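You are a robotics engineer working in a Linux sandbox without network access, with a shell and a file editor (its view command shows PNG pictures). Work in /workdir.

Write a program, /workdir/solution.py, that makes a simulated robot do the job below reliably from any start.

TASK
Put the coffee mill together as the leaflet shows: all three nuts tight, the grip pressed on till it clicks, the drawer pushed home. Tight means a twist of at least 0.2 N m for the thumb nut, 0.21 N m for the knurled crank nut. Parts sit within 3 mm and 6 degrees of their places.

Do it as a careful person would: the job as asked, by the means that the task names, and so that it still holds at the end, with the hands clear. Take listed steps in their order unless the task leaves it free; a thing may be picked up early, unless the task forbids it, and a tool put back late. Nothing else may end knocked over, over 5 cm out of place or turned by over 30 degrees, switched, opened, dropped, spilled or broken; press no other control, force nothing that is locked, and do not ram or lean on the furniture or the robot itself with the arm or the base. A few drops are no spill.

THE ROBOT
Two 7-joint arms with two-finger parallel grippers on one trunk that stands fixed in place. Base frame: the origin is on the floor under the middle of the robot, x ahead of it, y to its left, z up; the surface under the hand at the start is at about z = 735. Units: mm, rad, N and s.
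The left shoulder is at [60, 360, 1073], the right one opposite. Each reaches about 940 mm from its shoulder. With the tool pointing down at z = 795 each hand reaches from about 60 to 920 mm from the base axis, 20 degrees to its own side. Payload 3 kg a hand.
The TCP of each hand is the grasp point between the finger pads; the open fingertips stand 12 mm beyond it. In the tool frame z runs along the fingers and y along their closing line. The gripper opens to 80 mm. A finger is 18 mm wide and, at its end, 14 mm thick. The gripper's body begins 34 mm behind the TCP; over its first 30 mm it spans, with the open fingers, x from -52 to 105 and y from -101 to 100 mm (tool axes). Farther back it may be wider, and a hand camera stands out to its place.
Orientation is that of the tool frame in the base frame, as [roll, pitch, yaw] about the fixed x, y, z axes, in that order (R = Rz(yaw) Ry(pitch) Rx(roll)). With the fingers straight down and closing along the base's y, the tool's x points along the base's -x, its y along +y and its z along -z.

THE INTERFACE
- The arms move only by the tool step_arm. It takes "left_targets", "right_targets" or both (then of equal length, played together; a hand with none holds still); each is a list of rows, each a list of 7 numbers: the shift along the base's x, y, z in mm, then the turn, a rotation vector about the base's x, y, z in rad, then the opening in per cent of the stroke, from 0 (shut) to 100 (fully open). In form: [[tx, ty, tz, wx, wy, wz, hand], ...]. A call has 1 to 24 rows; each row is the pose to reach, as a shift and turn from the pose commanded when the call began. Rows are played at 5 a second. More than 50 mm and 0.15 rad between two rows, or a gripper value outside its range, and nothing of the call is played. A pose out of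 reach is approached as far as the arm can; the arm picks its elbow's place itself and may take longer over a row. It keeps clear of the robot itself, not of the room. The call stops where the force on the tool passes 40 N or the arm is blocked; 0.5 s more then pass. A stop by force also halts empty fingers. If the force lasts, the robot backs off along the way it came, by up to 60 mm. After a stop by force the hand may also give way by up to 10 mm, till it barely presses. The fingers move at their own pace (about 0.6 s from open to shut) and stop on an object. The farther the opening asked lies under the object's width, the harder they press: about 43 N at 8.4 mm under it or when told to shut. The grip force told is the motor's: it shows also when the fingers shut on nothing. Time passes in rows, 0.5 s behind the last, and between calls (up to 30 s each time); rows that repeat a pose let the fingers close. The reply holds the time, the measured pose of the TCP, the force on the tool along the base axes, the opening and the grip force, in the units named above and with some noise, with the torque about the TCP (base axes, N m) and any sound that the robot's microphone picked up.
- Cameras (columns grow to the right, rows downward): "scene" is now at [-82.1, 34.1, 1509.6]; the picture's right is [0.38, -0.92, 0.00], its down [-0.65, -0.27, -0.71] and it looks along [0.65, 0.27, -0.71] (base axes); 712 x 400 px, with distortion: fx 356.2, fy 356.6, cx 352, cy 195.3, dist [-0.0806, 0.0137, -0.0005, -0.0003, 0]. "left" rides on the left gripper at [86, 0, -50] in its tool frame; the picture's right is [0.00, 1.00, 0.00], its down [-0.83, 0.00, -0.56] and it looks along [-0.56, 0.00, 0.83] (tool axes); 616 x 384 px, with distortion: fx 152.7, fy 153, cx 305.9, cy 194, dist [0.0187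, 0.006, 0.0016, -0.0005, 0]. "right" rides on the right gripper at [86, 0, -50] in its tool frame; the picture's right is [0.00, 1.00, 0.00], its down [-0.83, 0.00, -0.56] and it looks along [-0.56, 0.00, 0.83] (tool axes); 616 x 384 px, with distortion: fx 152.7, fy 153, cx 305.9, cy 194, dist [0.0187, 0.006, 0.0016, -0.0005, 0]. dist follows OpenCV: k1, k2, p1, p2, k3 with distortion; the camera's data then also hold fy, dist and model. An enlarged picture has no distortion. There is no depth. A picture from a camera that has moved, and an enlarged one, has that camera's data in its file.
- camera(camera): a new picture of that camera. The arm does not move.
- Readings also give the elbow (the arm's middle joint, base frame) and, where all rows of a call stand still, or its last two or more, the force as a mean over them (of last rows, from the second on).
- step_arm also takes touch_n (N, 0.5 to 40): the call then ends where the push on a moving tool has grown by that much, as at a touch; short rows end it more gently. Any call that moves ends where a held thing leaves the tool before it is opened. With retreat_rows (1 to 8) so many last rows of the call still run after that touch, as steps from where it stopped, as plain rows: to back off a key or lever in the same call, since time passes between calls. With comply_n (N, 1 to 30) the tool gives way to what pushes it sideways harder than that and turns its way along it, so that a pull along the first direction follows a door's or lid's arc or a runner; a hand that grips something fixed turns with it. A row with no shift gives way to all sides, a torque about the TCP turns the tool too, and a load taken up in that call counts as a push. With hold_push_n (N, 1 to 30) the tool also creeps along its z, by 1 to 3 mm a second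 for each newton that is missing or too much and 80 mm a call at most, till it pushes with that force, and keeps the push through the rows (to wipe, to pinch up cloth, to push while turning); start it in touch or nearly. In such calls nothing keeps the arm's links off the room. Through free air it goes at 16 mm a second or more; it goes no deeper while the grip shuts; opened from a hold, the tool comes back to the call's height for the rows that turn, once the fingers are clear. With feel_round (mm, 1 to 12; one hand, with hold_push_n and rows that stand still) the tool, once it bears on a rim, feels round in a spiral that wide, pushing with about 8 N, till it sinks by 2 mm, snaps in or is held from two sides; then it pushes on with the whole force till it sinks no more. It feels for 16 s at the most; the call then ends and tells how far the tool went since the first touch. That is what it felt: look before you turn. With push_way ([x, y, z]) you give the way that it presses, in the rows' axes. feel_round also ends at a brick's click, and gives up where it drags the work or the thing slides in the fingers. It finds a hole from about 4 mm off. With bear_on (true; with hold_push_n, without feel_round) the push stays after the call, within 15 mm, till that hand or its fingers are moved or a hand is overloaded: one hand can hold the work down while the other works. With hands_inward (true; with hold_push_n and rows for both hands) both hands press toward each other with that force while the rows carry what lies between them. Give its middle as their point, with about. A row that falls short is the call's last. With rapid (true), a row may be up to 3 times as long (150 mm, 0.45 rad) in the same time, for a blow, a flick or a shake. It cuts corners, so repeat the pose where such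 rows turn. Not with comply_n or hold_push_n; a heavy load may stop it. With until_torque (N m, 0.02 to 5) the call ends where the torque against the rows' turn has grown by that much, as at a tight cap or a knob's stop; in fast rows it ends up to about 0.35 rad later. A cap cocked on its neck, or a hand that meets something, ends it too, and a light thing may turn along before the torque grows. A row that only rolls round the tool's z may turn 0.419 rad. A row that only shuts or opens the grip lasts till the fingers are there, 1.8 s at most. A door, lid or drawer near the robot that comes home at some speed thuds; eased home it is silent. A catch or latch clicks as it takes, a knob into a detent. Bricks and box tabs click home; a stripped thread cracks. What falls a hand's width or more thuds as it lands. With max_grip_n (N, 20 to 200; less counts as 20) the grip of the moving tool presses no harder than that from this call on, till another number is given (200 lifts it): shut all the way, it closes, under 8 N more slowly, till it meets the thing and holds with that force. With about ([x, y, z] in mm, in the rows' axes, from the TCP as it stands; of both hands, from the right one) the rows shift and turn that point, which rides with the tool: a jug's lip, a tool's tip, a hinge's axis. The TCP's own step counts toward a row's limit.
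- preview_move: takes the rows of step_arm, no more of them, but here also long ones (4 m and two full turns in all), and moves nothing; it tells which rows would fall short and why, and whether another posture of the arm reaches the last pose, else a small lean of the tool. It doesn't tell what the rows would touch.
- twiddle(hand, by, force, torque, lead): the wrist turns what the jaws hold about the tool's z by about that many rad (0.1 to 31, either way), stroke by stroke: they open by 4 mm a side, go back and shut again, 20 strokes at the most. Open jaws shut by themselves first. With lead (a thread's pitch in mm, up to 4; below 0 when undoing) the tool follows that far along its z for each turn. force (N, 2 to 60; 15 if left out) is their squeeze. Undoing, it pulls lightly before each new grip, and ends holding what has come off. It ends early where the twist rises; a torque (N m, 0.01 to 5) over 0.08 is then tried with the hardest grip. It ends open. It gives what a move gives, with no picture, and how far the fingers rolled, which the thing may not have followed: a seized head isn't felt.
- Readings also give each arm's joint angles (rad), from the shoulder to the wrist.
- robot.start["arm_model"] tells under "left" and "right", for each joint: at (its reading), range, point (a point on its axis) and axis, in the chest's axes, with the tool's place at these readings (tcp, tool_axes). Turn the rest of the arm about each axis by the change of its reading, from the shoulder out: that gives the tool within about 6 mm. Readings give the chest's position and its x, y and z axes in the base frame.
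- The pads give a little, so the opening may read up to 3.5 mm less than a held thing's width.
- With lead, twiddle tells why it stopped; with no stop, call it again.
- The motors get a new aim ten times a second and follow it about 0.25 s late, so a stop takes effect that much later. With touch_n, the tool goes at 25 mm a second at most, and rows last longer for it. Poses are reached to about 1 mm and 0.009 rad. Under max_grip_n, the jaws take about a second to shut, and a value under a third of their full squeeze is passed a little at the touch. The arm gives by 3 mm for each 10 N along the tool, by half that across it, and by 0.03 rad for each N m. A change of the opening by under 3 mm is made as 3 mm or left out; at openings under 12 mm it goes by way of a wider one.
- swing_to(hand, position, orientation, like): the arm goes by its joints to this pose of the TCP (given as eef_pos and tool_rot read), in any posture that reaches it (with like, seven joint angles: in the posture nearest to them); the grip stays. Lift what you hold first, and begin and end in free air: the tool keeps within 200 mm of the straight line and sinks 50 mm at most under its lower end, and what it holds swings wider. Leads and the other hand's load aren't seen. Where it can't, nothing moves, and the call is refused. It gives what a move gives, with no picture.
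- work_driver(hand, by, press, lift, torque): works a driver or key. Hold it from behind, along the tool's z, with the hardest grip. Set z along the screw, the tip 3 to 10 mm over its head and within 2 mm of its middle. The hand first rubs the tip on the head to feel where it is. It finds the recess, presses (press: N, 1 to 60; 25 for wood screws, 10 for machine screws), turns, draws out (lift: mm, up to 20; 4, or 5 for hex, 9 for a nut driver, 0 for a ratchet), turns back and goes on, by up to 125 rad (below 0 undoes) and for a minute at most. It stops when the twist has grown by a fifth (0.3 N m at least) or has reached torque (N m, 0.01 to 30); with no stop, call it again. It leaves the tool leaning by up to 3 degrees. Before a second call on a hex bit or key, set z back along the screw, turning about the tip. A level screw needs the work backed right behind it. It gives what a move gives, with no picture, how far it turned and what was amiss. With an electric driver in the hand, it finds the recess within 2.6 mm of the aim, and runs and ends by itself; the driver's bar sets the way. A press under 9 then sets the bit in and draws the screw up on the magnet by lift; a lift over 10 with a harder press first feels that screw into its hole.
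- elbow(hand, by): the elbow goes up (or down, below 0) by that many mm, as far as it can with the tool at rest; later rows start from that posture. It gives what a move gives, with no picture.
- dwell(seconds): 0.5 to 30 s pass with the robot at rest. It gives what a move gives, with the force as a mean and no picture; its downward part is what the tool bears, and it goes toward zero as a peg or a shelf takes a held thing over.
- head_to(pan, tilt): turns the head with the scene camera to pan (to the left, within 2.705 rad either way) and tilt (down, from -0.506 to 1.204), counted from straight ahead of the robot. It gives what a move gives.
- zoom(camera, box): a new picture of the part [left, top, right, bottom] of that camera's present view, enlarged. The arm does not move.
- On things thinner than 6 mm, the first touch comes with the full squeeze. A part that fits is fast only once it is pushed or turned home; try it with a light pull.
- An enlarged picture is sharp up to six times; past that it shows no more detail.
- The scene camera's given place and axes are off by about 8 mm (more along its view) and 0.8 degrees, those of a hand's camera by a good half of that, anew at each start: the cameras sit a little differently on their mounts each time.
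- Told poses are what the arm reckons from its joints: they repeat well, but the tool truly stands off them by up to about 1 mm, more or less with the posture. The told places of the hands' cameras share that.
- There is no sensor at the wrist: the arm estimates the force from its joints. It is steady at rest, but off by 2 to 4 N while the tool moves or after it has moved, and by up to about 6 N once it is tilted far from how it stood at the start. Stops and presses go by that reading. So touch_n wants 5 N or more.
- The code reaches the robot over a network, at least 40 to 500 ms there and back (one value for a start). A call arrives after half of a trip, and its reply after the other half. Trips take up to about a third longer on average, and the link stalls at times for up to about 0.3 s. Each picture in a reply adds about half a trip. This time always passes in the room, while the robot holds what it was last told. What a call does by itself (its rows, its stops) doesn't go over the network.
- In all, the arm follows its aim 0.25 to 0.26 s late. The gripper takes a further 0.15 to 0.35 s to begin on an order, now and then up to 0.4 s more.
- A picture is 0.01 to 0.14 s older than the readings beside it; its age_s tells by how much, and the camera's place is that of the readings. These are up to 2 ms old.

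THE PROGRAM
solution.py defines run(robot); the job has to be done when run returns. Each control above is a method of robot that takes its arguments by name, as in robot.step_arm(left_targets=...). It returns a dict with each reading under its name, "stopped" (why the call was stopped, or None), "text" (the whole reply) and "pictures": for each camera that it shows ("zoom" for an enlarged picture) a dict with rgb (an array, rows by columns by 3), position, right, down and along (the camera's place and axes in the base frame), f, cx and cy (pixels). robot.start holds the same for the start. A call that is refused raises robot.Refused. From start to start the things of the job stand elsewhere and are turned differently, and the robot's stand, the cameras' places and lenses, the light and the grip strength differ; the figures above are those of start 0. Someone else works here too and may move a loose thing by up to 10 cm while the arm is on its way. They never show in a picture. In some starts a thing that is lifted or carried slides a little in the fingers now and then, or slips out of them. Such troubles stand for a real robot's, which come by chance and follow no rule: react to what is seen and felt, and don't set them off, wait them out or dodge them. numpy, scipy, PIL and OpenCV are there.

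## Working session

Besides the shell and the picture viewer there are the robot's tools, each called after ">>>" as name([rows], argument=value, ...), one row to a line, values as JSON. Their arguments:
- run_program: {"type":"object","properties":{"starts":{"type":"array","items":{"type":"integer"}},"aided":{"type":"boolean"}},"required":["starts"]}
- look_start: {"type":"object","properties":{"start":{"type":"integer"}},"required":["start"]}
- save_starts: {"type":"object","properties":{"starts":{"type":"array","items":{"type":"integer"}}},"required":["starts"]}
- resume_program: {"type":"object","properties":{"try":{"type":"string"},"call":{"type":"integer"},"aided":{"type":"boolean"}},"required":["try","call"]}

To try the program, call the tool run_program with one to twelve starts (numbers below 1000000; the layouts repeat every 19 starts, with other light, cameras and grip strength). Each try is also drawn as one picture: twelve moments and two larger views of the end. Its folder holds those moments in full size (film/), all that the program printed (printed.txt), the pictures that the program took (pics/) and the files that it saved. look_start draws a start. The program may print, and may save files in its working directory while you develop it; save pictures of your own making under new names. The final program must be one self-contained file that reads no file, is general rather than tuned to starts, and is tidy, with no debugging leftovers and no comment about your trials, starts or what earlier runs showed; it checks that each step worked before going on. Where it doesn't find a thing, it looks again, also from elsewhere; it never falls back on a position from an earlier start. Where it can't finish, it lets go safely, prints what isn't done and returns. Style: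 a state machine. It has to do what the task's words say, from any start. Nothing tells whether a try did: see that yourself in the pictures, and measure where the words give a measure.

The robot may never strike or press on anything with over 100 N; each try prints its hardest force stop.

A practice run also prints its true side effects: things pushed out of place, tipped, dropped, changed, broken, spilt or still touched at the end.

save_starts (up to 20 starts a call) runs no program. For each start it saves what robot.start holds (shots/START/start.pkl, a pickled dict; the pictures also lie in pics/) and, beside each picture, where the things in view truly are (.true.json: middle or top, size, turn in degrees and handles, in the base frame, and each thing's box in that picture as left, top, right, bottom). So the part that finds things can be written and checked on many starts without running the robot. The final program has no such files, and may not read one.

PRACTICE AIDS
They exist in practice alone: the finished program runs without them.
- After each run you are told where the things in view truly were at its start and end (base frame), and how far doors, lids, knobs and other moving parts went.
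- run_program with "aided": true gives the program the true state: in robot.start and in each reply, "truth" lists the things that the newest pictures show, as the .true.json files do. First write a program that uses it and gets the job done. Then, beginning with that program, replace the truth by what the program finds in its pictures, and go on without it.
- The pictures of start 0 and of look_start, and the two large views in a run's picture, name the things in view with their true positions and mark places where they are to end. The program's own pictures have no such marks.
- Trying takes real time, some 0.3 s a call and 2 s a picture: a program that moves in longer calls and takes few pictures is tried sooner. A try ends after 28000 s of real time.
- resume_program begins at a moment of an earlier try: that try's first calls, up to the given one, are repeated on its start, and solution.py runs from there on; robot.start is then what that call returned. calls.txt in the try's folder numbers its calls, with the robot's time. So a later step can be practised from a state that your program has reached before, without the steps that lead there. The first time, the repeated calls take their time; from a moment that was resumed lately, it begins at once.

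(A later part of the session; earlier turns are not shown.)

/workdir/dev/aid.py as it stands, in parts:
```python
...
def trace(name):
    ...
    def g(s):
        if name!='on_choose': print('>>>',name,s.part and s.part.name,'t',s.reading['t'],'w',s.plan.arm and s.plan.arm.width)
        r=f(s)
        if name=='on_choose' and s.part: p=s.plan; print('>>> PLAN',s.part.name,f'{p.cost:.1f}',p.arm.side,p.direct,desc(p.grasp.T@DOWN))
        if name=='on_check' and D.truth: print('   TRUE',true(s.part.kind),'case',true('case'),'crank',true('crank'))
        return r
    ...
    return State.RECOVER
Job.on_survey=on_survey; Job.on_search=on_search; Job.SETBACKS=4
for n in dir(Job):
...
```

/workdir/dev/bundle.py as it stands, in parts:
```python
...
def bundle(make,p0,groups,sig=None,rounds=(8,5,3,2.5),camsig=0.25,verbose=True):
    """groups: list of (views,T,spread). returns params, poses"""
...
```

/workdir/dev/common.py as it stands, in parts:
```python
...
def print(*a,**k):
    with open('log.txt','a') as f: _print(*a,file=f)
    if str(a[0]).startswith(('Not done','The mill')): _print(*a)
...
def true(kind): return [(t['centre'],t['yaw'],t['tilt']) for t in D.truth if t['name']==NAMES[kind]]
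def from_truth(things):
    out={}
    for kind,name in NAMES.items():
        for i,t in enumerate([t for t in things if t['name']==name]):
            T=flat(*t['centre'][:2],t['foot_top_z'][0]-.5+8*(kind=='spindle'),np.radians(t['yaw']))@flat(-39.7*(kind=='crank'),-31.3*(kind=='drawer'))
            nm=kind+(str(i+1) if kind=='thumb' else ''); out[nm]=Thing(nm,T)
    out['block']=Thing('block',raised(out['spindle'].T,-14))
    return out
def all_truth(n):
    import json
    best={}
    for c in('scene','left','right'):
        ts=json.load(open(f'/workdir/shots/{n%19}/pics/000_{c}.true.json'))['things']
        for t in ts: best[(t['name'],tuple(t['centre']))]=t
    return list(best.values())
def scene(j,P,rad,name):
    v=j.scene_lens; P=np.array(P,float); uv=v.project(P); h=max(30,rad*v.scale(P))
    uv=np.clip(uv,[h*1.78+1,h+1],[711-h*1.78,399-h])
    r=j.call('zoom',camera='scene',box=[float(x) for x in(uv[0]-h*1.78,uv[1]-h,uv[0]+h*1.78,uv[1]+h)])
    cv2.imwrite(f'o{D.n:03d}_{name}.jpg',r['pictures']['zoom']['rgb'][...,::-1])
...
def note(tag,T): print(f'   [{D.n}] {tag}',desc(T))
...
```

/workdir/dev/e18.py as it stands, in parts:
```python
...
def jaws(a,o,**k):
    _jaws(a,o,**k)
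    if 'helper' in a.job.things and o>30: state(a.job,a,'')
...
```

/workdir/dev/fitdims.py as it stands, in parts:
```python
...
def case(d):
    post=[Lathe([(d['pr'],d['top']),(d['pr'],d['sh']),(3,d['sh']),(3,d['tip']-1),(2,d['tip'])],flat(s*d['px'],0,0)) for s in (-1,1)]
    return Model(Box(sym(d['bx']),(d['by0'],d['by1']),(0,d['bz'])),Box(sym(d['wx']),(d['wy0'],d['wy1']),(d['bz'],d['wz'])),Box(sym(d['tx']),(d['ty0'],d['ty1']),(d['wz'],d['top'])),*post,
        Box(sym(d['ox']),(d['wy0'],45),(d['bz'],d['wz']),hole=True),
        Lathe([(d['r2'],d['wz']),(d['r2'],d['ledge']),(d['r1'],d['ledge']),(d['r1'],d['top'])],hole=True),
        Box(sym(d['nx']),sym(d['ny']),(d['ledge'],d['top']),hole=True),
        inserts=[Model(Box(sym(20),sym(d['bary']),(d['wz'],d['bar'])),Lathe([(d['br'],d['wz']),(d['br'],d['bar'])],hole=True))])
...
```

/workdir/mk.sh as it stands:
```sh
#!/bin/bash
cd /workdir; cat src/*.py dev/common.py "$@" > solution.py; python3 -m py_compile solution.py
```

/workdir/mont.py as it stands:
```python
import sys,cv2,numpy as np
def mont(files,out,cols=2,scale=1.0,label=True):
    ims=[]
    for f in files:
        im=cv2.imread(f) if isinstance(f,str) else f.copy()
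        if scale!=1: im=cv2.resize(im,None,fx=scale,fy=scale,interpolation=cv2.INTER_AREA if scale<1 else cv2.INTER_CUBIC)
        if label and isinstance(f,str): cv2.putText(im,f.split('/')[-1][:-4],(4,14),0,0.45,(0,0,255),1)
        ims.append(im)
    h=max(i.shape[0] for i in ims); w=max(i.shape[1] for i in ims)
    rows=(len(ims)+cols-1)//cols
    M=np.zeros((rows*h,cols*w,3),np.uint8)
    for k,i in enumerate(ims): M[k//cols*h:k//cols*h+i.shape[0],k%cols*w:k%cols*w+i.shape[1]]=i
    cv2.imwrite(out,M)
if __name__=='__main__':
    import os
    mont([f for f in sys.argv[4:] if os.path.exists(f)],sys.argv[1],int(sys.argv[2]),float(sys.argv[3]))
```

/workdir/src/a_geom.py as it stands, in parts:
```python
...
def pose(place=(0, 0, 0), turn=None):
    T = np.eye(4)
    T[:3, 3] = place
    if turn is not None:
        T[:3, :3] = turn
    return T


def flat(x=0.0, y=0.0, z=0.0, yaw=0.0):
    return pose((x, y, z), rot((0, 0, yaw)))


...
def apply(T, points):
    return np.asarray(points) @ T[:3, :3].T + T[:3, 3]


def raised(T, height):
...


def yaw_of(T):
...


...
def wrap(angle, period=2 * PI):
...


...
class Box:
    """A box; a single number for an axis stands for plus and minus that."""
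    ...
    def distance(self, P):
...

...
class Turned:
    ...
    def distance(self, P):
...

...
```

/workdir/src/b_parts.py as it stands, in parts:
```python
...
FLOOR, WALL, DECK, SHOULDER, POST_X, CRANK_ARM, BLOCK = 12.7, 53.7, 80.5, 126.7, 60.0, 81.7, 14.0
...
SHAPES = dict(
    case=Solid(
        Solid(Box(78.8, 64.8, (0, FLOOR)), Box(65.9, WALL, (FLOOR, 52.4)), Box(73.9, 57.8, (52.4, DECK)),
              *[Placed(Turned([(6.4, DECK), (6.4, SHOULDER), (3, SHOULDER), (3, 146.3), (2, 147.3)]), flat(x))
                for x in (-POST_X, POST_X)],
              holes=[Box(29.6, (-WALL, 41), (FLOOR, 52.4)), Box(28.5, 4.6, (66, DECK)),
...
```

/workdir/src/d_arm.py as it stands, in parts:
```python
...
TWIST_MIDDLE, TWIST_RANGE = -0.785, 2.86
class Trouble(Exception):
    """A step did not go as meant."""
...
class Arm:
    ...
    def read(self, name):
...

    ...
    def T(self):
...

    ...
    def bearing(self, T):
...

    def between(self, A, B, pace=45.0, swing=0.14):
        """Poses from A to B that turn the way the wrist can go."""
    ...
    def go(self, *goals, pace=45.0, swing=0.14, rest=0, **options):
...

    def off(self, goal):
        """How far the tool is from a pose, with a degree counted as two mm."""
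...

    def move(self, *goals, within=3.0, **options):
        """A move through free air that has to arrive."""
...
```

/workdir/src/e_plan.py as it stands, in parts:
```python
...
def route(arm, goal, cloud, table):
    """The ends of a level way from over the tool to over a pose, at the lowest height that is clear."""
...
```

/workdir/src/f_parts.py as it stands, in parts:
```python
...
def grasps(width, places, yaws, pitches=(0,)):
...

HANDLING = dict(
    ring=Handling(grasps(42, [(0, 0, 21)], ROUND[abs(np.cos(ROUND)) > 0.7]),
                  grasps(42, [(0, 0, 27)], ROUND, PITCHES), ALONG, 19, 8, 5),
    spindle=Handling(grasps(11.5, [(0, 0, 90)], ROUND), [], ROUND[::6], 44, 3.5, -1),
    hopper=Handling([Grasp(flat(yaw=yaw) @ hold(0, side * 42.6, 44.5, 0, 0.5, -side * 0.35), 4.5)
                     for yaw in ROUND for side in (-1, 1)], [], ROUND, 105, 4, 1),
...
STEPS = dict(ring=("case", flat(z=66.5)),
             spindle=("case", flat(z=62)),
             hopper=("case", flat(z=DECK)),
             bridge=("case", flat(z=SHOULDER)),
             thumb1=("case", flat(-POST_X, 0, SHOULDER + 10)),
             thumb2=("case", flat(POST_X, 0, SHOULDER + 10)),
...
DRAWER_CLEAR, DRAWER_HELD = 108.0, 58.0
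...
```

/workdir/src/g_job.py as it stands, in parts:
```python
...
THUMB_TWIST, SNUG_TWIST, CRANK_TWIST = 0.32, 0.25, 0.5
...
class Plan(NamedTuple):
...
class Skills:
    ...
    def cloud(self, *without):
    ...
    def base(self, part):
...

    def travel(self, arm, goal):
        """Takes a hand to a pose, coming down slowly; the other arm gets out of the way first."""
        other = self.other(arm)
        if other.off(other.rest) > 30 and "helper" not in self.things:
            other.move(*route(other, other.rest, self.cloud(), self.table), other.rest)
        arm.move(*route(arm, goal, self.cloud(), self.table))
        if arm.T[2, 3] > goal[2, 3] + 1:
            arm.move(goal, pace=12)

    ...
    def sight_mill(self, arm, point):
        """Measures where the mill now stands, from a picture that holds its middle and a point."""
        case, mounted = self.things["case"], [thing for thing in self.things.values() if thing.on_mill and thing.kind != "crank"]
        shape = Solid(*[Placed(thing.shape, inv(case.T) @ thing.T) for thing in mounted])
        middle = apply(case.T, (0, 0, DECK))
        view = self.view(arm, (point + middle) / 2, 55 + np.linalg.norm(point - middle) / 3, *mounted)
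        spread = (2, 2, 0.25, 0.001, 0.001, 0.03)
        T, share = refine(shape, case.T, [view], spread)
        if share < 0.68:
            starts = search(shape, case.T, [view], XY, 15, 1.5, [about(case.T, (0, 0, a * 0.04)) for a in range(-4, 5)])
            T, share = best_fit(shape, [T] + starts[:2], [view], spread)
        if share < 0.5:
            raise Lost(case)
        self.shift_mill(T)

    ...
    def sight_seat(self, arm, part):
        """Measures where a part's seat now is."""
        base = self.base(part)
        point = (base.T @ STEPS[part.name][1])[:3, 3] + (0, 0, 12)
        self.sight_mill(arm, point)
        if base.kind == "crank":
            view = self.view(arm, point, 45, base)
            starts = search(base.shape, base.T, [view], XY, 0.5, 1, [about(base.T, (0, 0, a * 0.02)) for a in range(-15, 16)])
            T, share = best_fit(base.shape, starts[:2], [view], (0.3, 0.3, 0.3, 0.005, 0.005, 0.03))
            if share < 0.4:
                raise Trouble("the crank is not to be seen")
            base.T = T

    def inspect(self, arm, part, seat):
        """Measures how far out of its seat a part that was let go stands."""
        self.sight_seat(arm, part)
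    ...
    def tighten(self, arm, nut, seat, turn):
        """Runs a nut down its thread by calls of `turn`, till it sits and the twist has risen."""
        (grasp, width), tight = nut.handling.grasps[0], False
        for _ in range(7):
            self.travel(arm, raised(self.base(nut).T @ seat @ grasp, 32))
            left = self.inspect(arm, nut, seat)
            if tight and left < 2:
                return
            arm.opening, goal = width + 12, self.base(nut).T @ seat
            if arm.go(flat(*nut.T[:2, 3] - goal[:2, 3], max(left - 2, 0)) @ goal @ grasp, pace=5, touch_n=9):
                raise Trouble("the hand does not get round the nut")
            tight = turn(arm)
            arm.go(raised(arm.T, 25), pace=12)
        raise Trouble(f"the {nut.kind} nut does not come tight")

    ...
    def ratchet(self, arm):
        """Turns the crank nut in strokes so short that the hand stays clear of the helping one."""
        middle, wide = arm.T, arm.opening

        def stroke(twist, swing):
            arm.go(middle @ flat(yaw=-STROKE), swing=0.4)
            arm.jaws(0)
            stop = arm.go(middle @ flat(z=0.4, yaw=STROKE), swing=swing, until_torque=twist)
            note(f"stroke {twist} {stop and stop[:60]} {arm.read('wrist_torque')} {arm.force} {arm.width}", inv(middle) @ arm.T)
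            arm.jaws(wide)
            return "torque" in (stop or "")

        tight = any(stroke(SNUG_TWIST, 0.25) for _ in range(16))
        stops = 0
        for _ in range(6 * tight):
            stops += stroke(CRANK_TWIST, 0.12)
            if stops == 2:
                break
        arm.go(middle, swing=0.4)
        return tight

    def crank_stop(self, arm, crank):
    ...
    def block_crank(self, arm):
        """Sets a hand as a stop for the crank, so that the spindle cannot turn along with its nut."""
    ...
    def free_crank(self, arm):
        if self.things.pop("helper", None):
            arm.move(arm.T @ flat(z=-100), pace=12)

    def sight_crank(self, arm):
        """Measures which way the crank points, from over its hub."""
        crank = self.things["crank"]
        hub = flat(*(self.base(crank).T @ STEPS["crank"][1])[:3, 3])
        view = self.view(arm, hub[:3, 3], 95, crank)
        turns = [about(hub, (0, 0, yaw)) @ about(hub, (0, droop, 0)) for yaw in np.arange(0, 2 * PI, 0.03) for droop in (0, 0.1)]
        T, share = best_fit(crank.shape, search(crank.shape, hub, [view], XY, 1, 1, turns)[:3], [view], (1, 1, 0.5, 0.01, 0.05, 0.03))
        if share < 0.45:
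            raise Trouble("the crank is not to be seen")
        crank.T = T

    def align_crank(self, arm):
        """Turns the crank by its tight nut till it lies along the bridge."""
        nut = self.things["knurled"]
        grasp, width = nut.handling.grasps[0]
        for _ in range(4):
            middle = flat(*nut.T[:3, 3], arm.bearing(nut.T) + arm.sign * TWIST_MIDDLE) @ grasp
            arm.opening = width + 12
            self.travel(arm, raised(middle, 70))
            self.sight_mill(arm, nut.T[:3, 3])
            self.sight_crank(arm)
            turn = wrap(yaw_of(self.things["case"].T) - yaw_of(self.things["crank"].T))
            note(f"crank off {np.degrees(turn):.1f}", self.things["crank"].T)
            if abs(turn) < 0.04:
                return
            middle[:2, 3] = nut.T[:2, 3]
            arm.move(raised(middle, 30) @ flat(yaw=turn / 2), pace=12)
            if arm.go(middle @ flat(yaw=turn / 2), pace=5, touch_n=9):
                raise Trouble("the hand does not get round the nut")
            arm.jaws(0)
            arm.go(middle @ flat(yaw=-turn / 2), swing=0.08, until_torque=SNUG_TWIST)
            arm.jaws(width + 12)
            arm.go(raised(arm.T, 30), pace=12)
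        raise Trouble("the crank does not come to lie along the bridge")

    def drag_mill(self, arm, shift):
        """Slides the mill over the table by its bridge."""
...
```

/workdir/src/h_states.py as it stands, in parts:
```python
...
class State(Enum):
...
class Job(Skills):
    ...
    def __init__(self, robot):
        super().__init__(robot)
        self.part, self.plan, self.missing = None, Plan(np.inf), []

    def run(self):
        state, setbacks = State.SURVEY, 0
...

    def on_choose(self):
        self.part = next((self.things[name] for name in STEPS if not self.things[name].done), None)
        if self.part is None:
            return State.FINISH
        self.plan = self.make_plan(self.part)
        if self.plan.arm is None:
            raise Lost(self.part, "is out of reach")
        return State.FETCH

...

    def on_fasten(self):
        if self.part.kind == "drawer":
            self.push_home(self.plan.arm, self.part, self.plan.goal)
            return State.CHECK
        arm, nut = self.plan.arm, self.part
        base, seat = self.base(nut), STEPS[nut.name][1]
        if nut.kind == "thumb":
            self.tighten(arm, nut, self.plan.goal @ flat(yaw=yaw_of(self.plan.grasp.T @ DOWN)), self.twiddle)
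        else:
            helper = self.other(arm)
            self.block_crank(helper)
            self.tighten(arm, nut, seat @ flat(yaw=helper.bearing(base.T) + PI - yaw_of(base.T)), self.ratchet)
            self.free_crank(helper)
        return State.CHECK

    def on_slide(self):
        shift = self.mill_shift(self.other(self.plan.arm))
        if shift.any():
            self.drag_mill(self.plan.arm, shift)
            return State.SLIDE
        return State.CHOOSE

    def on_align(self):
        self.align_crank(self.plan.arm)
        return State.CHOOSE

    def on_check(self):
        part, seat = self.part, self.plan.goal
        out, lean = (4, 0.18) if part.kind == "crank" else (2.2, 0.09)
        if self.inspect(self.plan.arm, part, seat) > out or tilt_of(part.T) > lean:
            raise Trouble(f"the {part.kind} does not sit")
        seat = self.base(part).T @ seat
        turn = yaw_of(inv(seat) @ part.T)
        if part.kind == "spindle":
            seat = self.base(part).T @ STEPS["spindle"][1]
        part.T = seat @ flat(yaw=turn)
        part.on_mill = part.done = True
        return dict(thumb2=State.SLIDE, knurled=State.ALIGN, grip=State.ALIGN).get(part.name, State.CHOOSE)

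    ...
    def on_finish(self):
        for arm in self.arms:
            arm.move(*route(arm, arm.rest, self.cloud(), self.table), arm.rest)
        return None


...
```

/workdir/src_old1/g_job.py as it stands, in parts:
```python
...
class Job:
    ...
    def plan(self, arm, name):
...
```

```bash
cd /workdir && ls runs/031_start16 | grep stop; ls runs/031_start17 | grep stop; cat src/c_zfind.py dev/t_find.py dev/s1.py
```

```text
o263_stop.jpg
o350_stop.jpg
o250_stop.jpg
o337_stop.jpg
o424_stop.jpg


# ---------------------------------------------------------------- finding things on the table

LEVELS = dict(leaflet=(0, 88), case=(DECK,), drawer=(37.5,), hopper=(45,), bridge=(10,), block=(BLOCK,),
              crank=(10,), ring=(27,), thumb=(BLOCK,), grip=(24.6,), knurled=(16,))
PERIODS = dict(leaflet=2 * PI, case=PI, drawer=2 * PI, bridge=PI, block=PI / 2, crank=2 * PI)
ON_TABLE = (5, 5, 0.5, 0.003, 0.003, 0.1)
XY = np.eye(3)[:2]


class Chart:
    """Pictures laid together on level planes over a rectangle of the table."""

    CELL = 2.0

    def __init__(self, views, low, high, table):
        self.views, self.fields = views, {}
        self.cells = np.dstack(np.meshgrid(*[np.arange(a, b, self.CELL) for a, b in zip(low, high)], [table]))
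        self.allowed = np.ones(self.cells.shape[:2], bool)

    def table_top(self):
        """The corners of the largest plain area, which is the table's top."""
        seen = np.any([view.inside(view.project(self.cells), 12) for view in self.views], 0)
        plain = (np.linalg.norm(self.field(0), axis=2) < 0.35) & seen
        _, labels, sizes, _ = cv2.connectedComponentsWithStats(cv2.erode(plain.astype(np.uint8), np.ones((5, 5))))
        return cv2.convexHull(self.cells[labels == 1 + sizes[1:, -1].argmax()][:, :2].astype(np.float32))[:, 0]

    def field(self, level):
        if level not in self.fields:
            size = 2 * np.array(self.cells.shape[1::-1])
            total, count = np.zeros((*size[::-1], 2), np.float32), np.full((*size[::-1], 1), 1e-3, np.float32)
            corner = self.cells[0, 0] + (-self.CELL / 4, -self.CELL / 4, level)
            plane = np.array([(self.CELL / 2, 0, 0, 0), (0, self.CELL / 2, 0, 0), (*corner, 1)]).T
            for view in self.views:
                image = np.dstack([view.rgb, np.ones(view.rgb.shape[:2], np.uint8)])
                image = cv2.warpPerspective(image, view.matrix @ plane, size, flags=cv2.INTER_LINEAR | cv2.WARP_INVERSE_MAP)
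                seen = cv2.erode(image[..., 3], np.ones((9, 9)))
                x, y, w, h = cv2.boundingRect(seen)
                part = np.s_[y:y + h, x:x + w]
                if w:
                    total[part] += edge_field(image[part][..., :3], 1.4) * seen[part][..., None]
                    count[part] += seen[part][..., None]
            self.fields[level] = cv2.resize(cv2.GaussianBlur(total / count, (0, 0), 1.2), size // 2, interpolation=cv2.INTER_AREA)
        return self.fields[level]

    def match(self, edges, level):
        """For each cell, how well the edges at one level of a part that stands there agree with the pictures."""
        edges = edges[abs(edges[:, 2] - level) < 2.3]
        spots = np.round(edges[:, :2] / self.CELL).astype(int)
        half = abs(spots).max(0)
        stencil = np.zeros((*(2 * half[::-1] + 1), 2), np.float32)
        np.add.at(stencil, tuple((spots + half).T[::-1]), -doubled(edges[:, 3:5]) / len(edges))
        return sum(cv2.filter2D(self.field(level)[..., k], -1, stencil[..., k], borderType=cv2.BORDER_CONSTANT) for k in (0, 1))

    def guesses(self, kind, others, count):
        """The likeliest poses of a part, away from the other things."""
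        shape = SHAPES[kind]
        edges = shape.outline(np.array([0, 0, 1e4]), 1.0)
        edges = edges[abs(edges[:, 5]) < 0.1]
        yaws = np.arange(0, PERIODS.get(kind, 1e-3), 3.6 / abs(shape.ends[:, :2]).max())
        best, turn = np.zeros((2, *self.allowed.shape))
        for yaw in yaws[np.sin(yaws) < -0.6] if kind == "leaflet" else yaws:
            score = np.prod([self.match(carry(flat(yaw=yaw), edges), level).clip(0) for level in LEVELS[kind]], 0)
            turn, best = np.where(score > best, yaw, turn), np.maximum(best, score)
        best[~self.allowed] = -1
        for other in others:
            footprint = Box(*other.shape.ends.T[:2], 1e4) if other.kind in PERIODS else rod(other.shape.ends[1, 0], -1e4, 1e4)
            best[footprint.distance(apply(inv(other.T), self.cells)) < 6] = -1
        found = []
        for _ in range(count):
            at = np.unravel_index(best.argmax(), best.shape)
            found.append(flat(*self.cells[at], turn[at]))
            best[np.linalg.norm(self.cells - self.cells[at], axis=2) < 6 + 0.6 * shape.ends[1, 0]] = -1
        return found

    def find(self, kind, others, count=3):
        """Fits of a part at its likeliest places, as (score, pose), the best first."""
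        shape, fits = SHAPES[kind], []
        for T in self.guesses(kind, others, count):
            corners = apply(T, [(x, y, 0) for x in shape.ends[:, 0] for y in shape.ends[:, 1]] + [(0, 0, 0)])
            views = [view for view in self.views if view.inside(view.project(corners)).any()]
            if kind == "leaflet":
                T = search(shape, T, views, T[:3, :2].T * [[1], [0.1]], 70, 3)[0]
            turns = [about(T, (0, 0, a)) for a in np.arange(0, PI, 0.13)] if kind == "ring" else [np.eye(4)]
            T, share = refine(shape, search(shape, T, views, XY, 3, 1, turns)[0], views, ON_TABLE, reaches=(4, 3, 2.5))
            fits.append((likeness(shape, T, views), T))
        return sorted(fits, key=lambda fit: -fit[0])


def likeness(shape, T, views, region=None):
    """The mean agreement of a part's outline, or of what lies in a region of it, with the pictures' edges."""
    total, count = 0, 10
    for view in views:
        E = view.outline(shape, T, 2.0)
        E = E if region is None else E[region.distance(E[:, :3]) < 0]
        if len(E):
            total, count = total + agreement(view, carry(T, E), np.zeros((1, 3)), 1)[0], count + len(E)
    return total / count


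def inside_by(corners, P):
    """How far points lie inside a convex polygon."""
    along = unit(np.roll(corners, -1, 0) - corners)
    inward = np.c_[-along[:, 1], along[:, 0]]
    inward *= np.sign(((corners.mean(0) - corners) * inward).sum(1))[:, None]
    return (P[..., :2] @ inward.T - (corners * inward).sum(1)).min(-1)
exec(open('/workdir/dev/bundle.py').read())
import glob
for n in map(int,sys.argv[1:]):
    mid,views,back,cal=pickle.load(open(glob.glob(f'/workdir/runs/0[12][90]_start{n}/survey.pkl')[0],'rb'))
    tr=from_truth(all_truth(n)); t0=time.time()
    vs=[mkview(v) for v in views]; ch=Chart(vs,(330,mid[1]-700),(960,mid[1]+700),735.)
    top=ch.table_top(); ch.allowed=inside_by(top,ch.cells)>8
    wide=Chart([mkview(v) for v in back],(500,mid[1]-700),(1010,mid[1]+800),735.)
    got=[]; s=f'{n} top {top.min(0).round()} {top.max(0).round()}'
    for kind in LEVELS:
        fits=(wide if kind=='leaflet' else ch).find(kind,got,3 if kind=='thumb' else 2)
        k=1+(kind=='thumb')
        s+=f' {kind[:2]}'
        for q,T in fits[:k]:
            d,nm=min((np.linalg.norm(t.T[:2,3]-T[:2,3]),k) for k,t in tr.items() if k!='spindle')
            e=abs(np.degrees(wrap(yaw_of(T)-yaw_of(tr[nm].T),PERIODS.get(kind,PI)))) if kind in PERIODS or kind=='ring' else 0
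            s+=f' {q*100:.0f}'+('' if d<3 and nm.startswith(kind) and e<4 else f'({T[0,3]:.0f},{T[1,3]:.0f},{np.degrees(yaw_of(T)):.0f})')
            if kind=='case':
                m=[likeness(SHAPES['case'],T@flat(yaw=a),vs,Box(32,(-49,0),(7.5,52))) for a in (0,PI)]
                if abs(wrap(yaw_of(T)-yaw_of(tr['case'].T)))>1: m=m[::-1]
                T2,_=refine(SHAPES['case'],T,vs,(5,5,10,.003,.003,.1),reaches=(4,3,2.5))
                s+=f'[front {m[0]:.2f} back {m[1]:.2f} z {T2[2,3]:.1f}]'
            got.append(Thing(kind,T))
            for v in vs: v.blinds.append((SHAPES[kind],T))
        s+=f'/{fits[k][0]*100:.0f}'
    pickle.dump(({t.kind+str(i):t.T for i,t in enumerate(got)},top),open(f'/workdir/dev/found{n}.pkl','wb'))
    print(s,f'{time.time()-t0:.0f}s',flush=True)
def run(robot):
    j=Job(robot); D.job=j; j.table=735
    cam=camera_pose(robot.start['pictures']['scene'])
    mid=cam[:3,3]+cam[:3,2]*(j.table-cam[2,3])/cam[2,2]
    main,other=j.arms if mid[1]>0 else j.arms[::-1]
    views=[];back=[];cal=[]
    def shoot(a,y,c):
        a.move(raised(a.T,max(0,1085-a.T[2,3])),flat(480,y,1085)@DOWN,rest=1)
        if c:
            for side in(-1,1):
                v=a.picture(apply(a.T,(0,side*45,0)),19); cal.append((v.rgb,v.f,v.centre,a.mount,a.T,a.width))
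            print('cal %.2f'%a.calibrate(),end=' ')
        for dv in(-87,0):
            for du in(-82,82):
                v=a.zoom(a.lens.centre+(du,dv),.29); views.append((v.rgb,v.f,v.centre,v.T,a.T,a.width))
        v=a.zoom(a.lens.centre+(0,50),.55); back.append((v.rgb,v.f,v.centre,v.T,a.T,a.width))
    shoot(other,mid[1]-main.sign*310,1)
    other.move(flat(400,other.sign*400,1100)@DOWN)
    shoot(main,mid[1]+main.sign*390,1); shoot(main,mid[1]+main.sign*40,0)
    pickle.dump((mid,views,back,cal),open('survey.pkl','wb'))
```

```bash
cd /workdir && grep -l "left the tool" runs/*/log.txt runs/*/printed.txt runs/*/calls.txt 2>/dev/null; for f in $(grep -l "left the tool" runs/*/log.txt runs/*/printed.txt 2>/dev/null); do echo "== $f"; grep -B3 -m2 "left the tool" $f | cut -c1-170; done; echo; for r in runs/02[1-9]_* runs/03*; do f=$r/log.txt; [ -f $f ] || f=$r/printed.txt; echo -n "$(basename $r):$(grep -c '>>> on_fetch' $f) "; done
```

```text
runs/026_start12/log.txt
runs/026_start17/log.txt
runs/028_start12/log.txt
runs/028_start17/log.txt
runs/028_start2/log.txt
runs/031_start11/log.txt
runs/022_start2/printed.txt
== runs/026_start12/log.txt
   [19] fit ring [466.39 426.02 765.22] yaw 27.09 tilt [0.01 0.03] share 0.84 | moved [ 0.03 -0.02  0.  ] yaw -0.01 tilt [-0.01 -0.02]
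   [19] fit ring [466.45 425.99 765.19] yaw 26.96 tilt [-0.03 -0.01] share 0.84 | moved [ 0.08 -0.07 -0.02] yaw -0.14 tilt [-0.04 -0.06]
>>> on_fit ring t 19.9 w 42.0
   ! 20 step_arm ['heard: thud', 'stopped in row 8 (left hand): the held thing left the tool; the commanded pose is now the measured one']
fit: the left arm did not arrive (stopped in row 8 (left hand): the held thing left the tool; the commanded pose is now the measured one)
== runs/026_start17/log.txt
   [19] fit ring [ 514.49 -173.66  764.83] yaw -109.61 tilt [-0.   -0.28] share 0.86 | moved [-0.02  0.01  0.01] yaw -0.01 tilt [0.01 0.02]
   [19] fit ring [ 514.56 -173.63  764.81] yaw -109.70 tilt [ 0.03 -0.24] share 0.87 | moved [-0.07  0.06 -0.02] yaw -0.10 tilt [0.03 0.07]
>>> on_fit ring t 20.4 w 41.6
   ! 20 step_arm ['heard: thud', 'stopped in row 5 (right hand): the held thing left the tool; the commanded pose is now the measured one']
fit: the right arm did not arrive (stopped in row 5 (right hand): the held thing left the tool; the commanded pose is now the measured one)
== runs/028_start12/log.txt
   [70] fit bridge [493.54 703.6  764.7 ] yaw 134.10 tilt [0.17 0.31] share 0.93 | moved [ 0.04 -0.02  0.03] yaw -0.00 tilt [ 0.   -0.02]
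   [70] fit bridge [493.25 703.91 764.97] yaw 134.07 tilt [ 0.17 -0.02] share 0.97 | moved [ 0.47 -0.04  0.3 ] yaw -0.03 tilt [-0.01 -0.36]
>>> on_fit bridge t 88.7 w 21.3
   ! 71 step_arm ['heard: thud', 'stopped in row 6 (left hand): the held thing left the tool; the commanded pose is now the measured one']
fit: the left arm did not arrive (stopped in row 6 (left hand): the held thing left the tool; the commanded pose is now the measured one)
== runs/028_start17/log.txt
   [14] fit ring [ 514.25 -173.11  735.04] yaw -109.93 tilt [ 0.01 -0.08] share 0.82 | moved [ 0.08  0.05 -0.01] yaw -0.19 tilt [-0.01 -0.03]
   [17] fit ring [ 515.35 -173.82  735.04] yaw -109.45 tilt [0.19 0.01] share 0.87 | moved [0.3  1.27 0.01] yaw 0.48 tilt [0.18 0.08]
   [17] fit ring [ 514.72 -174.14  735.34] yaw -109.56 tilt [ 0.06 -0.21] share 0.91 | moved [ 0.5  -0.49  0.29] yaw -0.11 tilt [-0.13 -0.21]
   ! 18 step_arm ['stopped in row 3 (right hand): the held thing left the tool; the commanded pose is now the measured one']
fetch: the right arm did not arrive (stopped in row 3 (right hand): the held thing left the tool; the commanded pose is now the measured one)
== runs/028_start2/log.txt
   [50] fit spindle [653.1  553.86 778.04] yaw -93.63 tilt [-0.45  0.2 ] share 0.89 | moved [-0.01  0.02 -0.  ] yaw 0.00 tilt [0.01 0.01]
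   [50] fit spindle [653.05 553.97 778.04] yaw -93.54 tilt [-0.63  0.42] share 0.91 | moved [-0.12 -0.04 -0.  ] yaw 0.09 tilt [-0.17  0.23]
>>> on_fit spindle t 57.5 w 11.2
   ! 51 step_arm ['heard: thud', 'stopped in row 8 (left hand): the held thing left the tool; the commanded pose is now the measured one']
fit: the left arm did not arrive (stopped in row 8 (left hand): the held thing left the tool; the commanded pose is now the measured one)
== runs/031_start11/log.txt
   [83] fit bridge [460.   673.17 764.26] yaw -82.89 tilt [0.02 0.16] share 0.97 | moved [-0.02  0.01  0.03] yaw -0.01 tilt [-0.  0.]
   [83] fit bridge [459.97 673.34 764.38] yaw -82.89 tilt [-0.03  0.2 ] share 0.97 | moved [-0.2   0.    0.14] yaw -0.01 tilt [-0.05  0.04]
>>> on_fit bridge t 133.1 w 21.4
   ! 84 step_arm ['stopped in row 2 (left hand): the held thing left the tool; the commanded pose is now the measured one']
fit: the left arm did not arrive (stopped in row 2 (left hand): the held thing left the tool; the commanded pose is now the measured one)
== runs/022_start2/printed.txt
   [166] fit crank [598.59 -45.61 734.6 ] yaw -13.19 tilt [0.06 1.33] share 0.79 | moved [ 0.5  -0.02  0.87] yaw 0.01 tilt [0.07 1.21]
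   [168] fit crank [600.   -46.01 766.2 ] yaw -12.83 tilt [-0.04 -1.16] share 0.84 | moved [ 2.   -0.15  1.25] yaw 0.41 tilt [-0.11 -2.6 ]
[168] picked t 567.6 [597.7 -45.4 777.9] yaw 167.22 tilt [ 0.21 -0.34] F [-0.2  0.5 -2.5] M [0.13, -0.06, -0.13] w 21.3 41.0
   ! 169 step_arm ['heard: thud', 'stopped in row 10 (left hand): the held thing left the tool; the commanded pose is now the measured one']
TROUBLE the left arm did not arrive (stopped in row 10 (left hand): the held thing left the tool; the commanded pose is now the measured one)

021_start12:0 021_start2:0 022_start1:0 022_start12:0 022_start17:0 022_start2:0 022_start3:0 022_start4:0 023_start0:0 023_start4:0 024_start1:6 024_start12:4 024_start17:7 024_start2:7 024_start3:6 024_start4:8 025_start12:3 025_start17:3 025_start4:3 026_start1:6 026_start12:11 026_start17:6 026_start2:3 026_start4:11 026_start6:0 027_start1:0 027_start17:0 027_start2:0 028_start1:7 028_start12:9 028_start16:1 028_start17:9 028_start2:2 029_start12:0 030_start12:0 031_start1:9 031_start11:7 031_start13:11 031_start16:9 031_start17:9 
```

```bash
cd /workdir && python3 mont.py pics/m1.png 2 0.9 runs/031_start16/o350_stop.jpg runs/031_start17/o337_stop.jpg && ls runs/031_start11 runs/031_start11/film | tail -40; tail -12 runs/031_start11/calls.txt | cut -c1-260
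```

```text
o146_bridge.jpg
o149_x.jpg
o150_bridge.jpg
o153_thumb.jpg
o155_thumb.jpg
o158_thumb.jpg
o160_thumb.jpg
o163_thumb.jpg
o164_x.jpg
o167_thumb.jpg
o172_x.jpg
o173_thumb.jpg
o180_x.jpg
o181_thumb.jpg
o188_x.jpg
o189_thumb.jpg
o195_x.jpg
o196_thumb.jpg
o197_x.jpg
o198_thumb.jpg
o201_thumb.jpg
o203_thumb.jpg
o206_thumb.jpg
pics
printed.txt
solution.py

runs/031_start11/film:
00_0s.png
01_24s.png
02_50s.png
03_68s.png
04_86s.png
05_112s.png
06_139s.png
07_167s.png
08_198s.png
09_236s.png
10_428s.png
11_462s.png
202 443.9 s step_arm
203 444.2 s zoom
204 446.1 s step_arm
205 447.5 s step_arm
206 447.7 s zoom
207 449.5 s step_arm
208 450.9 s step_arm
209 454.9 s step_arm
210 455.2 s camera
211 455.6 s camera
212 460.4 s step_arm
213 461.8 s step_arm
```

```bash
cd /workdir; grep -H "SEARCH" runs/*/log.txt | cut -c1-330; for f in runs/026_start12 runs/026_start17 runs/028_start12 runs/028_start17 runs/028_start2 runs/031_start11; do echo $f; grep -c "left the tool" $f/log.txt; done; ls runs/026_start12 | head -3; ls runs | tail -5
```

```text
runs/026_start1/log.txt:   SEARCH knurled [{'name': 'knurled crank nut', 'centre': [791.0, 289.0, 918.0], 'size': [30.0, 29.0, 20.0], 'yaw': -36.0, 'tilt': 2, 'foot_top_z': [908.0, 929.0]}]
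runs/026_start12/log.txt:   SEARCH ring [{'name': 'ring burr', 'centre': [501.0, 417.0, 748.0], 'size': [56.0, 41.0, 27.0], 'yaw': 13.0, 'tilt': 0, 'foot_top_z': [735.0, 762.0]}]
runs/026_start17/log.txt:   SEARCH ring [{'name': 'ring burr', 'centre': [507.0, -156.0, 748.0], 'size': [56.0, 41.0, 27.0], 'yaw': -109.0, 'tilt': 0, 'foot_top_z': [735.0, 762.0]}]
runs/026_start17/log.txt:   SEARCH knurled [{'name': 'knurled crank nut', 'centre': [664.0, -114.0, 919.0], 'size': [30.0, 29.0, 20.0], 'yaw': 37.0, 'tilt': 2, 'foot_top_z': [908.0, 929.0]}]
runs/026_start2/log.txt:   SEARCH drawer [{'name': 'wooden mill drawer', 'centre': [440.0, 289.0, 754.0], 'size': [67.0, 120.0, 39.0], 'yaw': 177.0, 'tilt': 0, 'foot_top_z': [735.0, 774.0]}]
runs/028_start12/log.txt:   SEARCH ring [{'name': 'ring burr', 'centre': [497.0, 342.0, 748.0], 'size': [56.0, 41.0, 27.0], 'yaw': 27.0, 'tilt': 0, 'foot_top_z': [735.0, 762.0]}]
runs/028_start12/log.txt:   SEARCH bridge [{'name': 'bearing bridge', 'centre': [490.0, 703.0, 740.0], 'size': [142.0, 22.0, 10.0], 'yaw': 142.0, 'tilt': 0, 'foot_top_z': [735.0, 745.0]}]
runs/028_start17/log.txt:   SEARCH ring [{'name': 'ring burr', 'centre': [516.0, -171.0, 748.0], 'size': [56.0, 41.0, 27.0], 'yaw': -111.0, 'tilt': 0, 'foot_top_z': [735.0, 762.0]}]
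runs/028_start17/log.txt:   SEARCH thumb2 [{'name': 'thumb nut', 'centre': [622.0, -368.0, 742.0], 'size': [27.0, 26.0, 15.0], 'yaw': -60.0, 'tilt': 0, 'foot_top_z': [735.0, 750.0]}]
runs/028_start2/log.txt:   SEARCH spindle [{'name': 'burr spindle', 'centre': [543.0, 421.0, 744.0], 'size': [27.0, 27.0, 126.0], 'yaw': -40.0, 'tilt': 95, 'foot_top_z': [722.0, 767.0]}]
runs/031_start11/log.txt:   SEARCH bridge [{'name': 'bearing bridge', 'centre': [461.0, 674.0, 740.0], 'size': [142.0, 22.0, 10.0], 'yaw': -82.0, 'tilt': 0, 'foot_top_z': [735.0, 745.0]}]
runs/031_start11/log.txt:   SEARCH thumb2 [{'name': 'thumb nut', 'centre': [454.0, 126.0, 748.0], 'size': [27.0, 26.0, 15.0], 'yaw': 173.0, 'tilt': 90, 'foot_top_z': [731.0, 765.0]}]
runs/031_start13/log.txt:   SEARCH crank [{'name': 'mill crank', 'centre': [545.0, 339.0, 748.0], 'size': [103.0, 22.0, 27.0], 'yaw': 65.0, 'tilt': 0, 'foot_top_z': [735.0, 762.0]}]
runs/026_start12
2
runs/026_start17
2
runs/028_start12
2
runs/028_start17
4
runs/028_start2
2
runs/031_start11
4
calls.txt
f012_ring.pkl
f014_ring.pkl
031_start1
031_start11
031_start13
031_start16
031_start17
```

View /workdir/pics/m1.png

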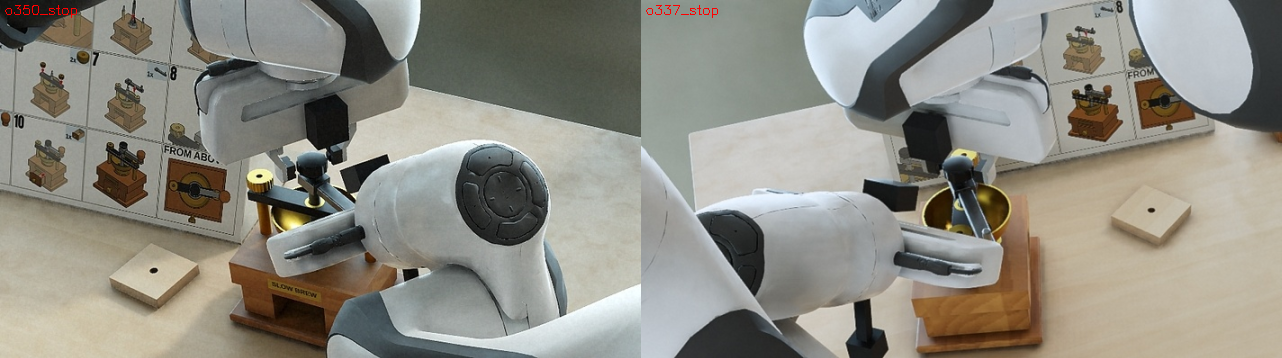

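```bash
cd /workdir
python3 - <<'EOF'
import re
p='/workdir/src/g_job.py'; s=open(p).read()
s=s.replace('''    def travel(self, arm, goal):
        """Takes a hand to a pose, coming down slowly; the other arm gets out of the way first."""
        other = self.other(arm)
        if other.off(other.rest) > 30 and "helper" not in self.things:
            other.move(*route(other, other.rest, self.cloud(), self.table), other.rest)
''','''    def park(self, arm):
        if arm.off(arm.rest) > 30:
            arm.move(*route(arm, arm.rest, self.cloud(), self.table), arm.rest)

    def travel(self, arm, goal):
        """Takes a hand to a pose, coming down slowly; the other arm gets out of the way first."""
        if "helper" not in self.things:
            self.park(self.other(arm))
''')
s=s.replace('''        tight = any(stroke(SNUG_TWIST, 0.25) for _ in range(16))
        stops = 0
        for _ in range(6 * tight):
            stops += stroke(CRANK_TWIST, 0.12)
            if stops == 2:
                break
        arm.go(middle, swing=0.4)
        return tight
''','''        strokes = stops = 0
        while stops < 3 and (stops or strokes < 16):
            if stops:
                stroke(CRANK_TWIST, 0.12)
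            stops = stops + 1 if stroke(SNUG_TWIST, 0.12 if stops else 0.25) else 0
            strokes += 1
        arm.go(middle, swing=0.4)
        return stops == 3
''')
s=s.replace("if tight and left < 2:","if tight and left < 2.5:")
s=s.replace('''        if self.things.pop("helper", None):
            arm.move(arm.T @ flat(z=-100), pace=12)
''','''        if "helper" in self.things:
            self.park(self.other(arm))
            arm.move(arm.T @ flat(z=-100), pace=12)
            del self.things["helper"]
''')
s=s.replace('''        """Measures which way the crank points, from over its hub."""
        crank = self.things["crank"]
        hub = flat(*(self.base(crank).T @ STEPS["crank"][1])[:3, 3])
        view''','''        """Measures which way the crank points, from over its nut; returns the hand's pose round that nut."""
        crank, nut = self.things["crank"], self.things["knurled"]
        grasp = flat(yaw=arm.bearing(nut.T) + arm.sign * TWIST_MIDDLE) @ nut.handling.grasps[0].T
        self.travel(arm, raised(pose(nut.T[:3, 3]) @ grasp, 70))
        self.sight_mill(arm, nut.T[:3, 3])
        hub = flat(*(self.base(crank).T @ STEPS["crank"][1])[:3, 3])
        view''')
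s=s.replace('''            raise Trouble("the crank is not to be seen")
        crank.T = T

''','''            raise Trouble("the crank is not to be seen")
        crank.T = T
        return pose(nut.T[:3, 3]) @ grasp

''')
old=s[s.index('        nut = self.things["knurled"]\n        grasp, width'):s.index('            arm.move(raised(middle, 30) @ flat(yaw=turn / 2)')]
s=s.replace(old,'''        case, crank, wide = self.things["case"], self.things["crank"], HANDLING["knurled"].grasps[0].width + 12
        for _ in range(5):
            arm.opening = wide
            middle = self.sight_crank(arm)
            turn = wrap(yaw_of(case.T) - yaw_of(crank.T))
            note(f"crank off {np.degrees(turn):.1f}", crank.T)
            if abs(turn) < 0.04:
                crank.T = flat(*crank.T[:3, 3], yaw_of(crank.T))
                return
''')
s=s.replace('''            arm.jaws(width + 12)
            arm.go(raised(arm.T, 30), pace=12)''','''            arm.jaws(wide)
            arm.go(raised(arm.T, 30), pace=12)''')
s=s.replace('''if thing.on_mill and thing.kind != "crank"]''','''if thing.on_mill and thing.kind not in ("crank", "grip")]''')
open(p,'w').write(s)

p='/workdir/src/h_states.py'; s=open(p).read()
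s=s.replace('''        self.part, self.plan, self.missing = None, Plan(np.inf), []
''','''        self.part, self.plan, self.missing = None, Plan(np.inf), []
        self.unfinished = None      # the state to go back to after a setback
''')
s=s.replace('''    def on_choose(self):
        self.part =''','''    def on_choose(self):
        if self.unfinished:
            return self.unfinished
        self.part =''')
s=s.replace('''    def on_fasten(self):
        if self.part.kind == "drawer":''','''    def on_fasten(self):
        self.unfinished = State.FASTEN
        if self.part.kind == "drawer":''')
s=s.replace('''            self.block_crank(helper)
''','''            self.sight_crank(arm)
            self.block_crank(helper)
''')
s=s.replace('''            self.free_crank(helper)
        return State.CHECK''','''        return State.CHECK''')
s=s.replace('''            self.drag_mill(self.plan.arm, shift)
            return State.SLIDE
        return State.CHOOSE

    def on_align(self):
        self.align_crank(self.plan.arm)
        return State.CHOOSE
''','''            self.drag_mill(self.plan.arm, shift)
        else:
            self.unfinished = None
        return State.CHOOSE

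    def on_align(self):
        self.free_crank(self.other(self.plan.arm))
        self.align_crank(self.plan.arm)
        self.unfinished = None
        return State.CHOOSE
''')
s=s.replace("else (2.2, 0.09)","else (2.6, 0.09)")
s=s.replace('''        return dict(thumb2=State.SLIDE, knurled=State.ALIGN, grip=State.ALIGN).get(part.name, State.CHOOSE)''','''        self.unfinished = dict(thumb2=State.SLIDE, knurled=State.ALIGN, grip=State.ALIGN).get(part.name)
        return State.CHOOSE''')
s=s.replace('''            arm.move(*route(arm, arm.rest, self.cloud(), self.table), arm.rest)
        return None''','''            self.park(arm)
        return None''')
open(p,'w').write(s)
p='/workdir/dev/aid.py'; s=open(p).read()
s=s.replace("if name=='on_choose' and s.part:","if name=='on_choose' and r is State.FETCH:")
s=s.replace("Job.SETBACKS=4","Job.SETBACKS=6")
open(p,'w').write(s)
EOF
cat > dev/e19.py <<'EOF'
_po=Job.press_on
def press_on(j,a,seat):
    scene(j,a.T[:3,3],120,'prepress'); print('   ST before',true('grip'),true('crank'),true('case'))
    r=_po(j,a,seat)
    scene(j,a.T[:3,3],120,'pressed'); print('   ST after',true('grip'),true('crank'),true('case'),a.force)
    return r
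Job.press_on=press_on
_fin=Job.on_finish
def on_finish(j):
    r=_fin(j); scene(j,apply(j.things['case'].T,(0,0,90)),170,'end'); return r
Job.on_finish=on_finish
EOF
cat > dev/t_path.py <<'EOF'
exec(open('/workdir/dev/bundle.py').read())
for n in range(19):
    tr=from_truth(all_truth(n)); c=tr['case'].T
    sweep=Box(33,(-WALL-DRAWER_CLEAR-30,-WALL),(-10,60))
    d=sweep.distance(apply(inv(c),apply(tr['block'].T,SHAPES['block'].skin))).min()
    print(n,'block gap %.0f'%d,'case',c[:2,3].round(),'yaw %.0f'%np.degrees(yaw_of(c)),'block',tr['block'].T[:2,3].round(), 'local',(inv(c)@tr['block'].T)[:2,3].round())
EOF
python3 dev/t_path.py; ./mk.sh dev/aid.py dev/e19.py && python3 -c "import solution"
```

```text
0 block gap 12 case [547. 468.] yaw 179 block [636. 631.] local [ -86. -165.]
1 block gap 68 case [788. 288.] yaw -103 block [551. 479.] local [-133. -274.]
2 block gap 22 case [626. 311.] yaw -163 block [654. 555.] local [ -98. -225.]
3 block gap 25 case [768. 334.] yaw -124 block [577. 527.] local [ -53. -266.]
4 block gap 207 case [671. 388.] yaw 26 block [631. 594.] local [ 54. 203.]
5 block gap 63 case [685. 387.] yaw -92 block [595. 522.] local [-132.  -95.]
6 block gap 3 case [614. 419.] yaw -174 block [522. 588.] local [  74. -178.]
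7 block gap 212 case [626. 369.] yaw 5 block [675. 582.] local [ 67. 208.]
8 block gap 141 case [483. 439.] yaw 2 block [554. 575.] local [ 76. 133.]
9 block gap 113 case [587. 388.] yaw 32 block [662. 551.] local [150.  98.]
10 block gap 25 case [698. 341.] yaw -167 block [761. 544.] local [-107. -184.]
11 block gap -21 case [524. 401.] yaw 176 block [581. 528.] local [ -48. -131.]
12 block gap 105 case [642. 372.] yaw -39 block [565. 532.] local [-161.   76.]
13 block gap 168 case [618. 496.] yaw -87 block [595. 732.] local [-237.  -11.]
14 block gap 153 case [615. 409.] yaw -2 block [637. 546.] local [ 17. 138.]
15 block gap 8 case [668. 395.] yaw -177 block [578. 525.] local [  83. -135.]
16 block gap 86 case [675. 484.] yaw -88 block [613. 642.] local [-160.  -56.]
17 block gap 26 case [ 666. -118.] yaw -16 block [ 715. -340.] local [ 108. -200.]
18 block gap 237 case [756. 196.] yaw -25 block [549. 479.] local [-307.  169.]
```

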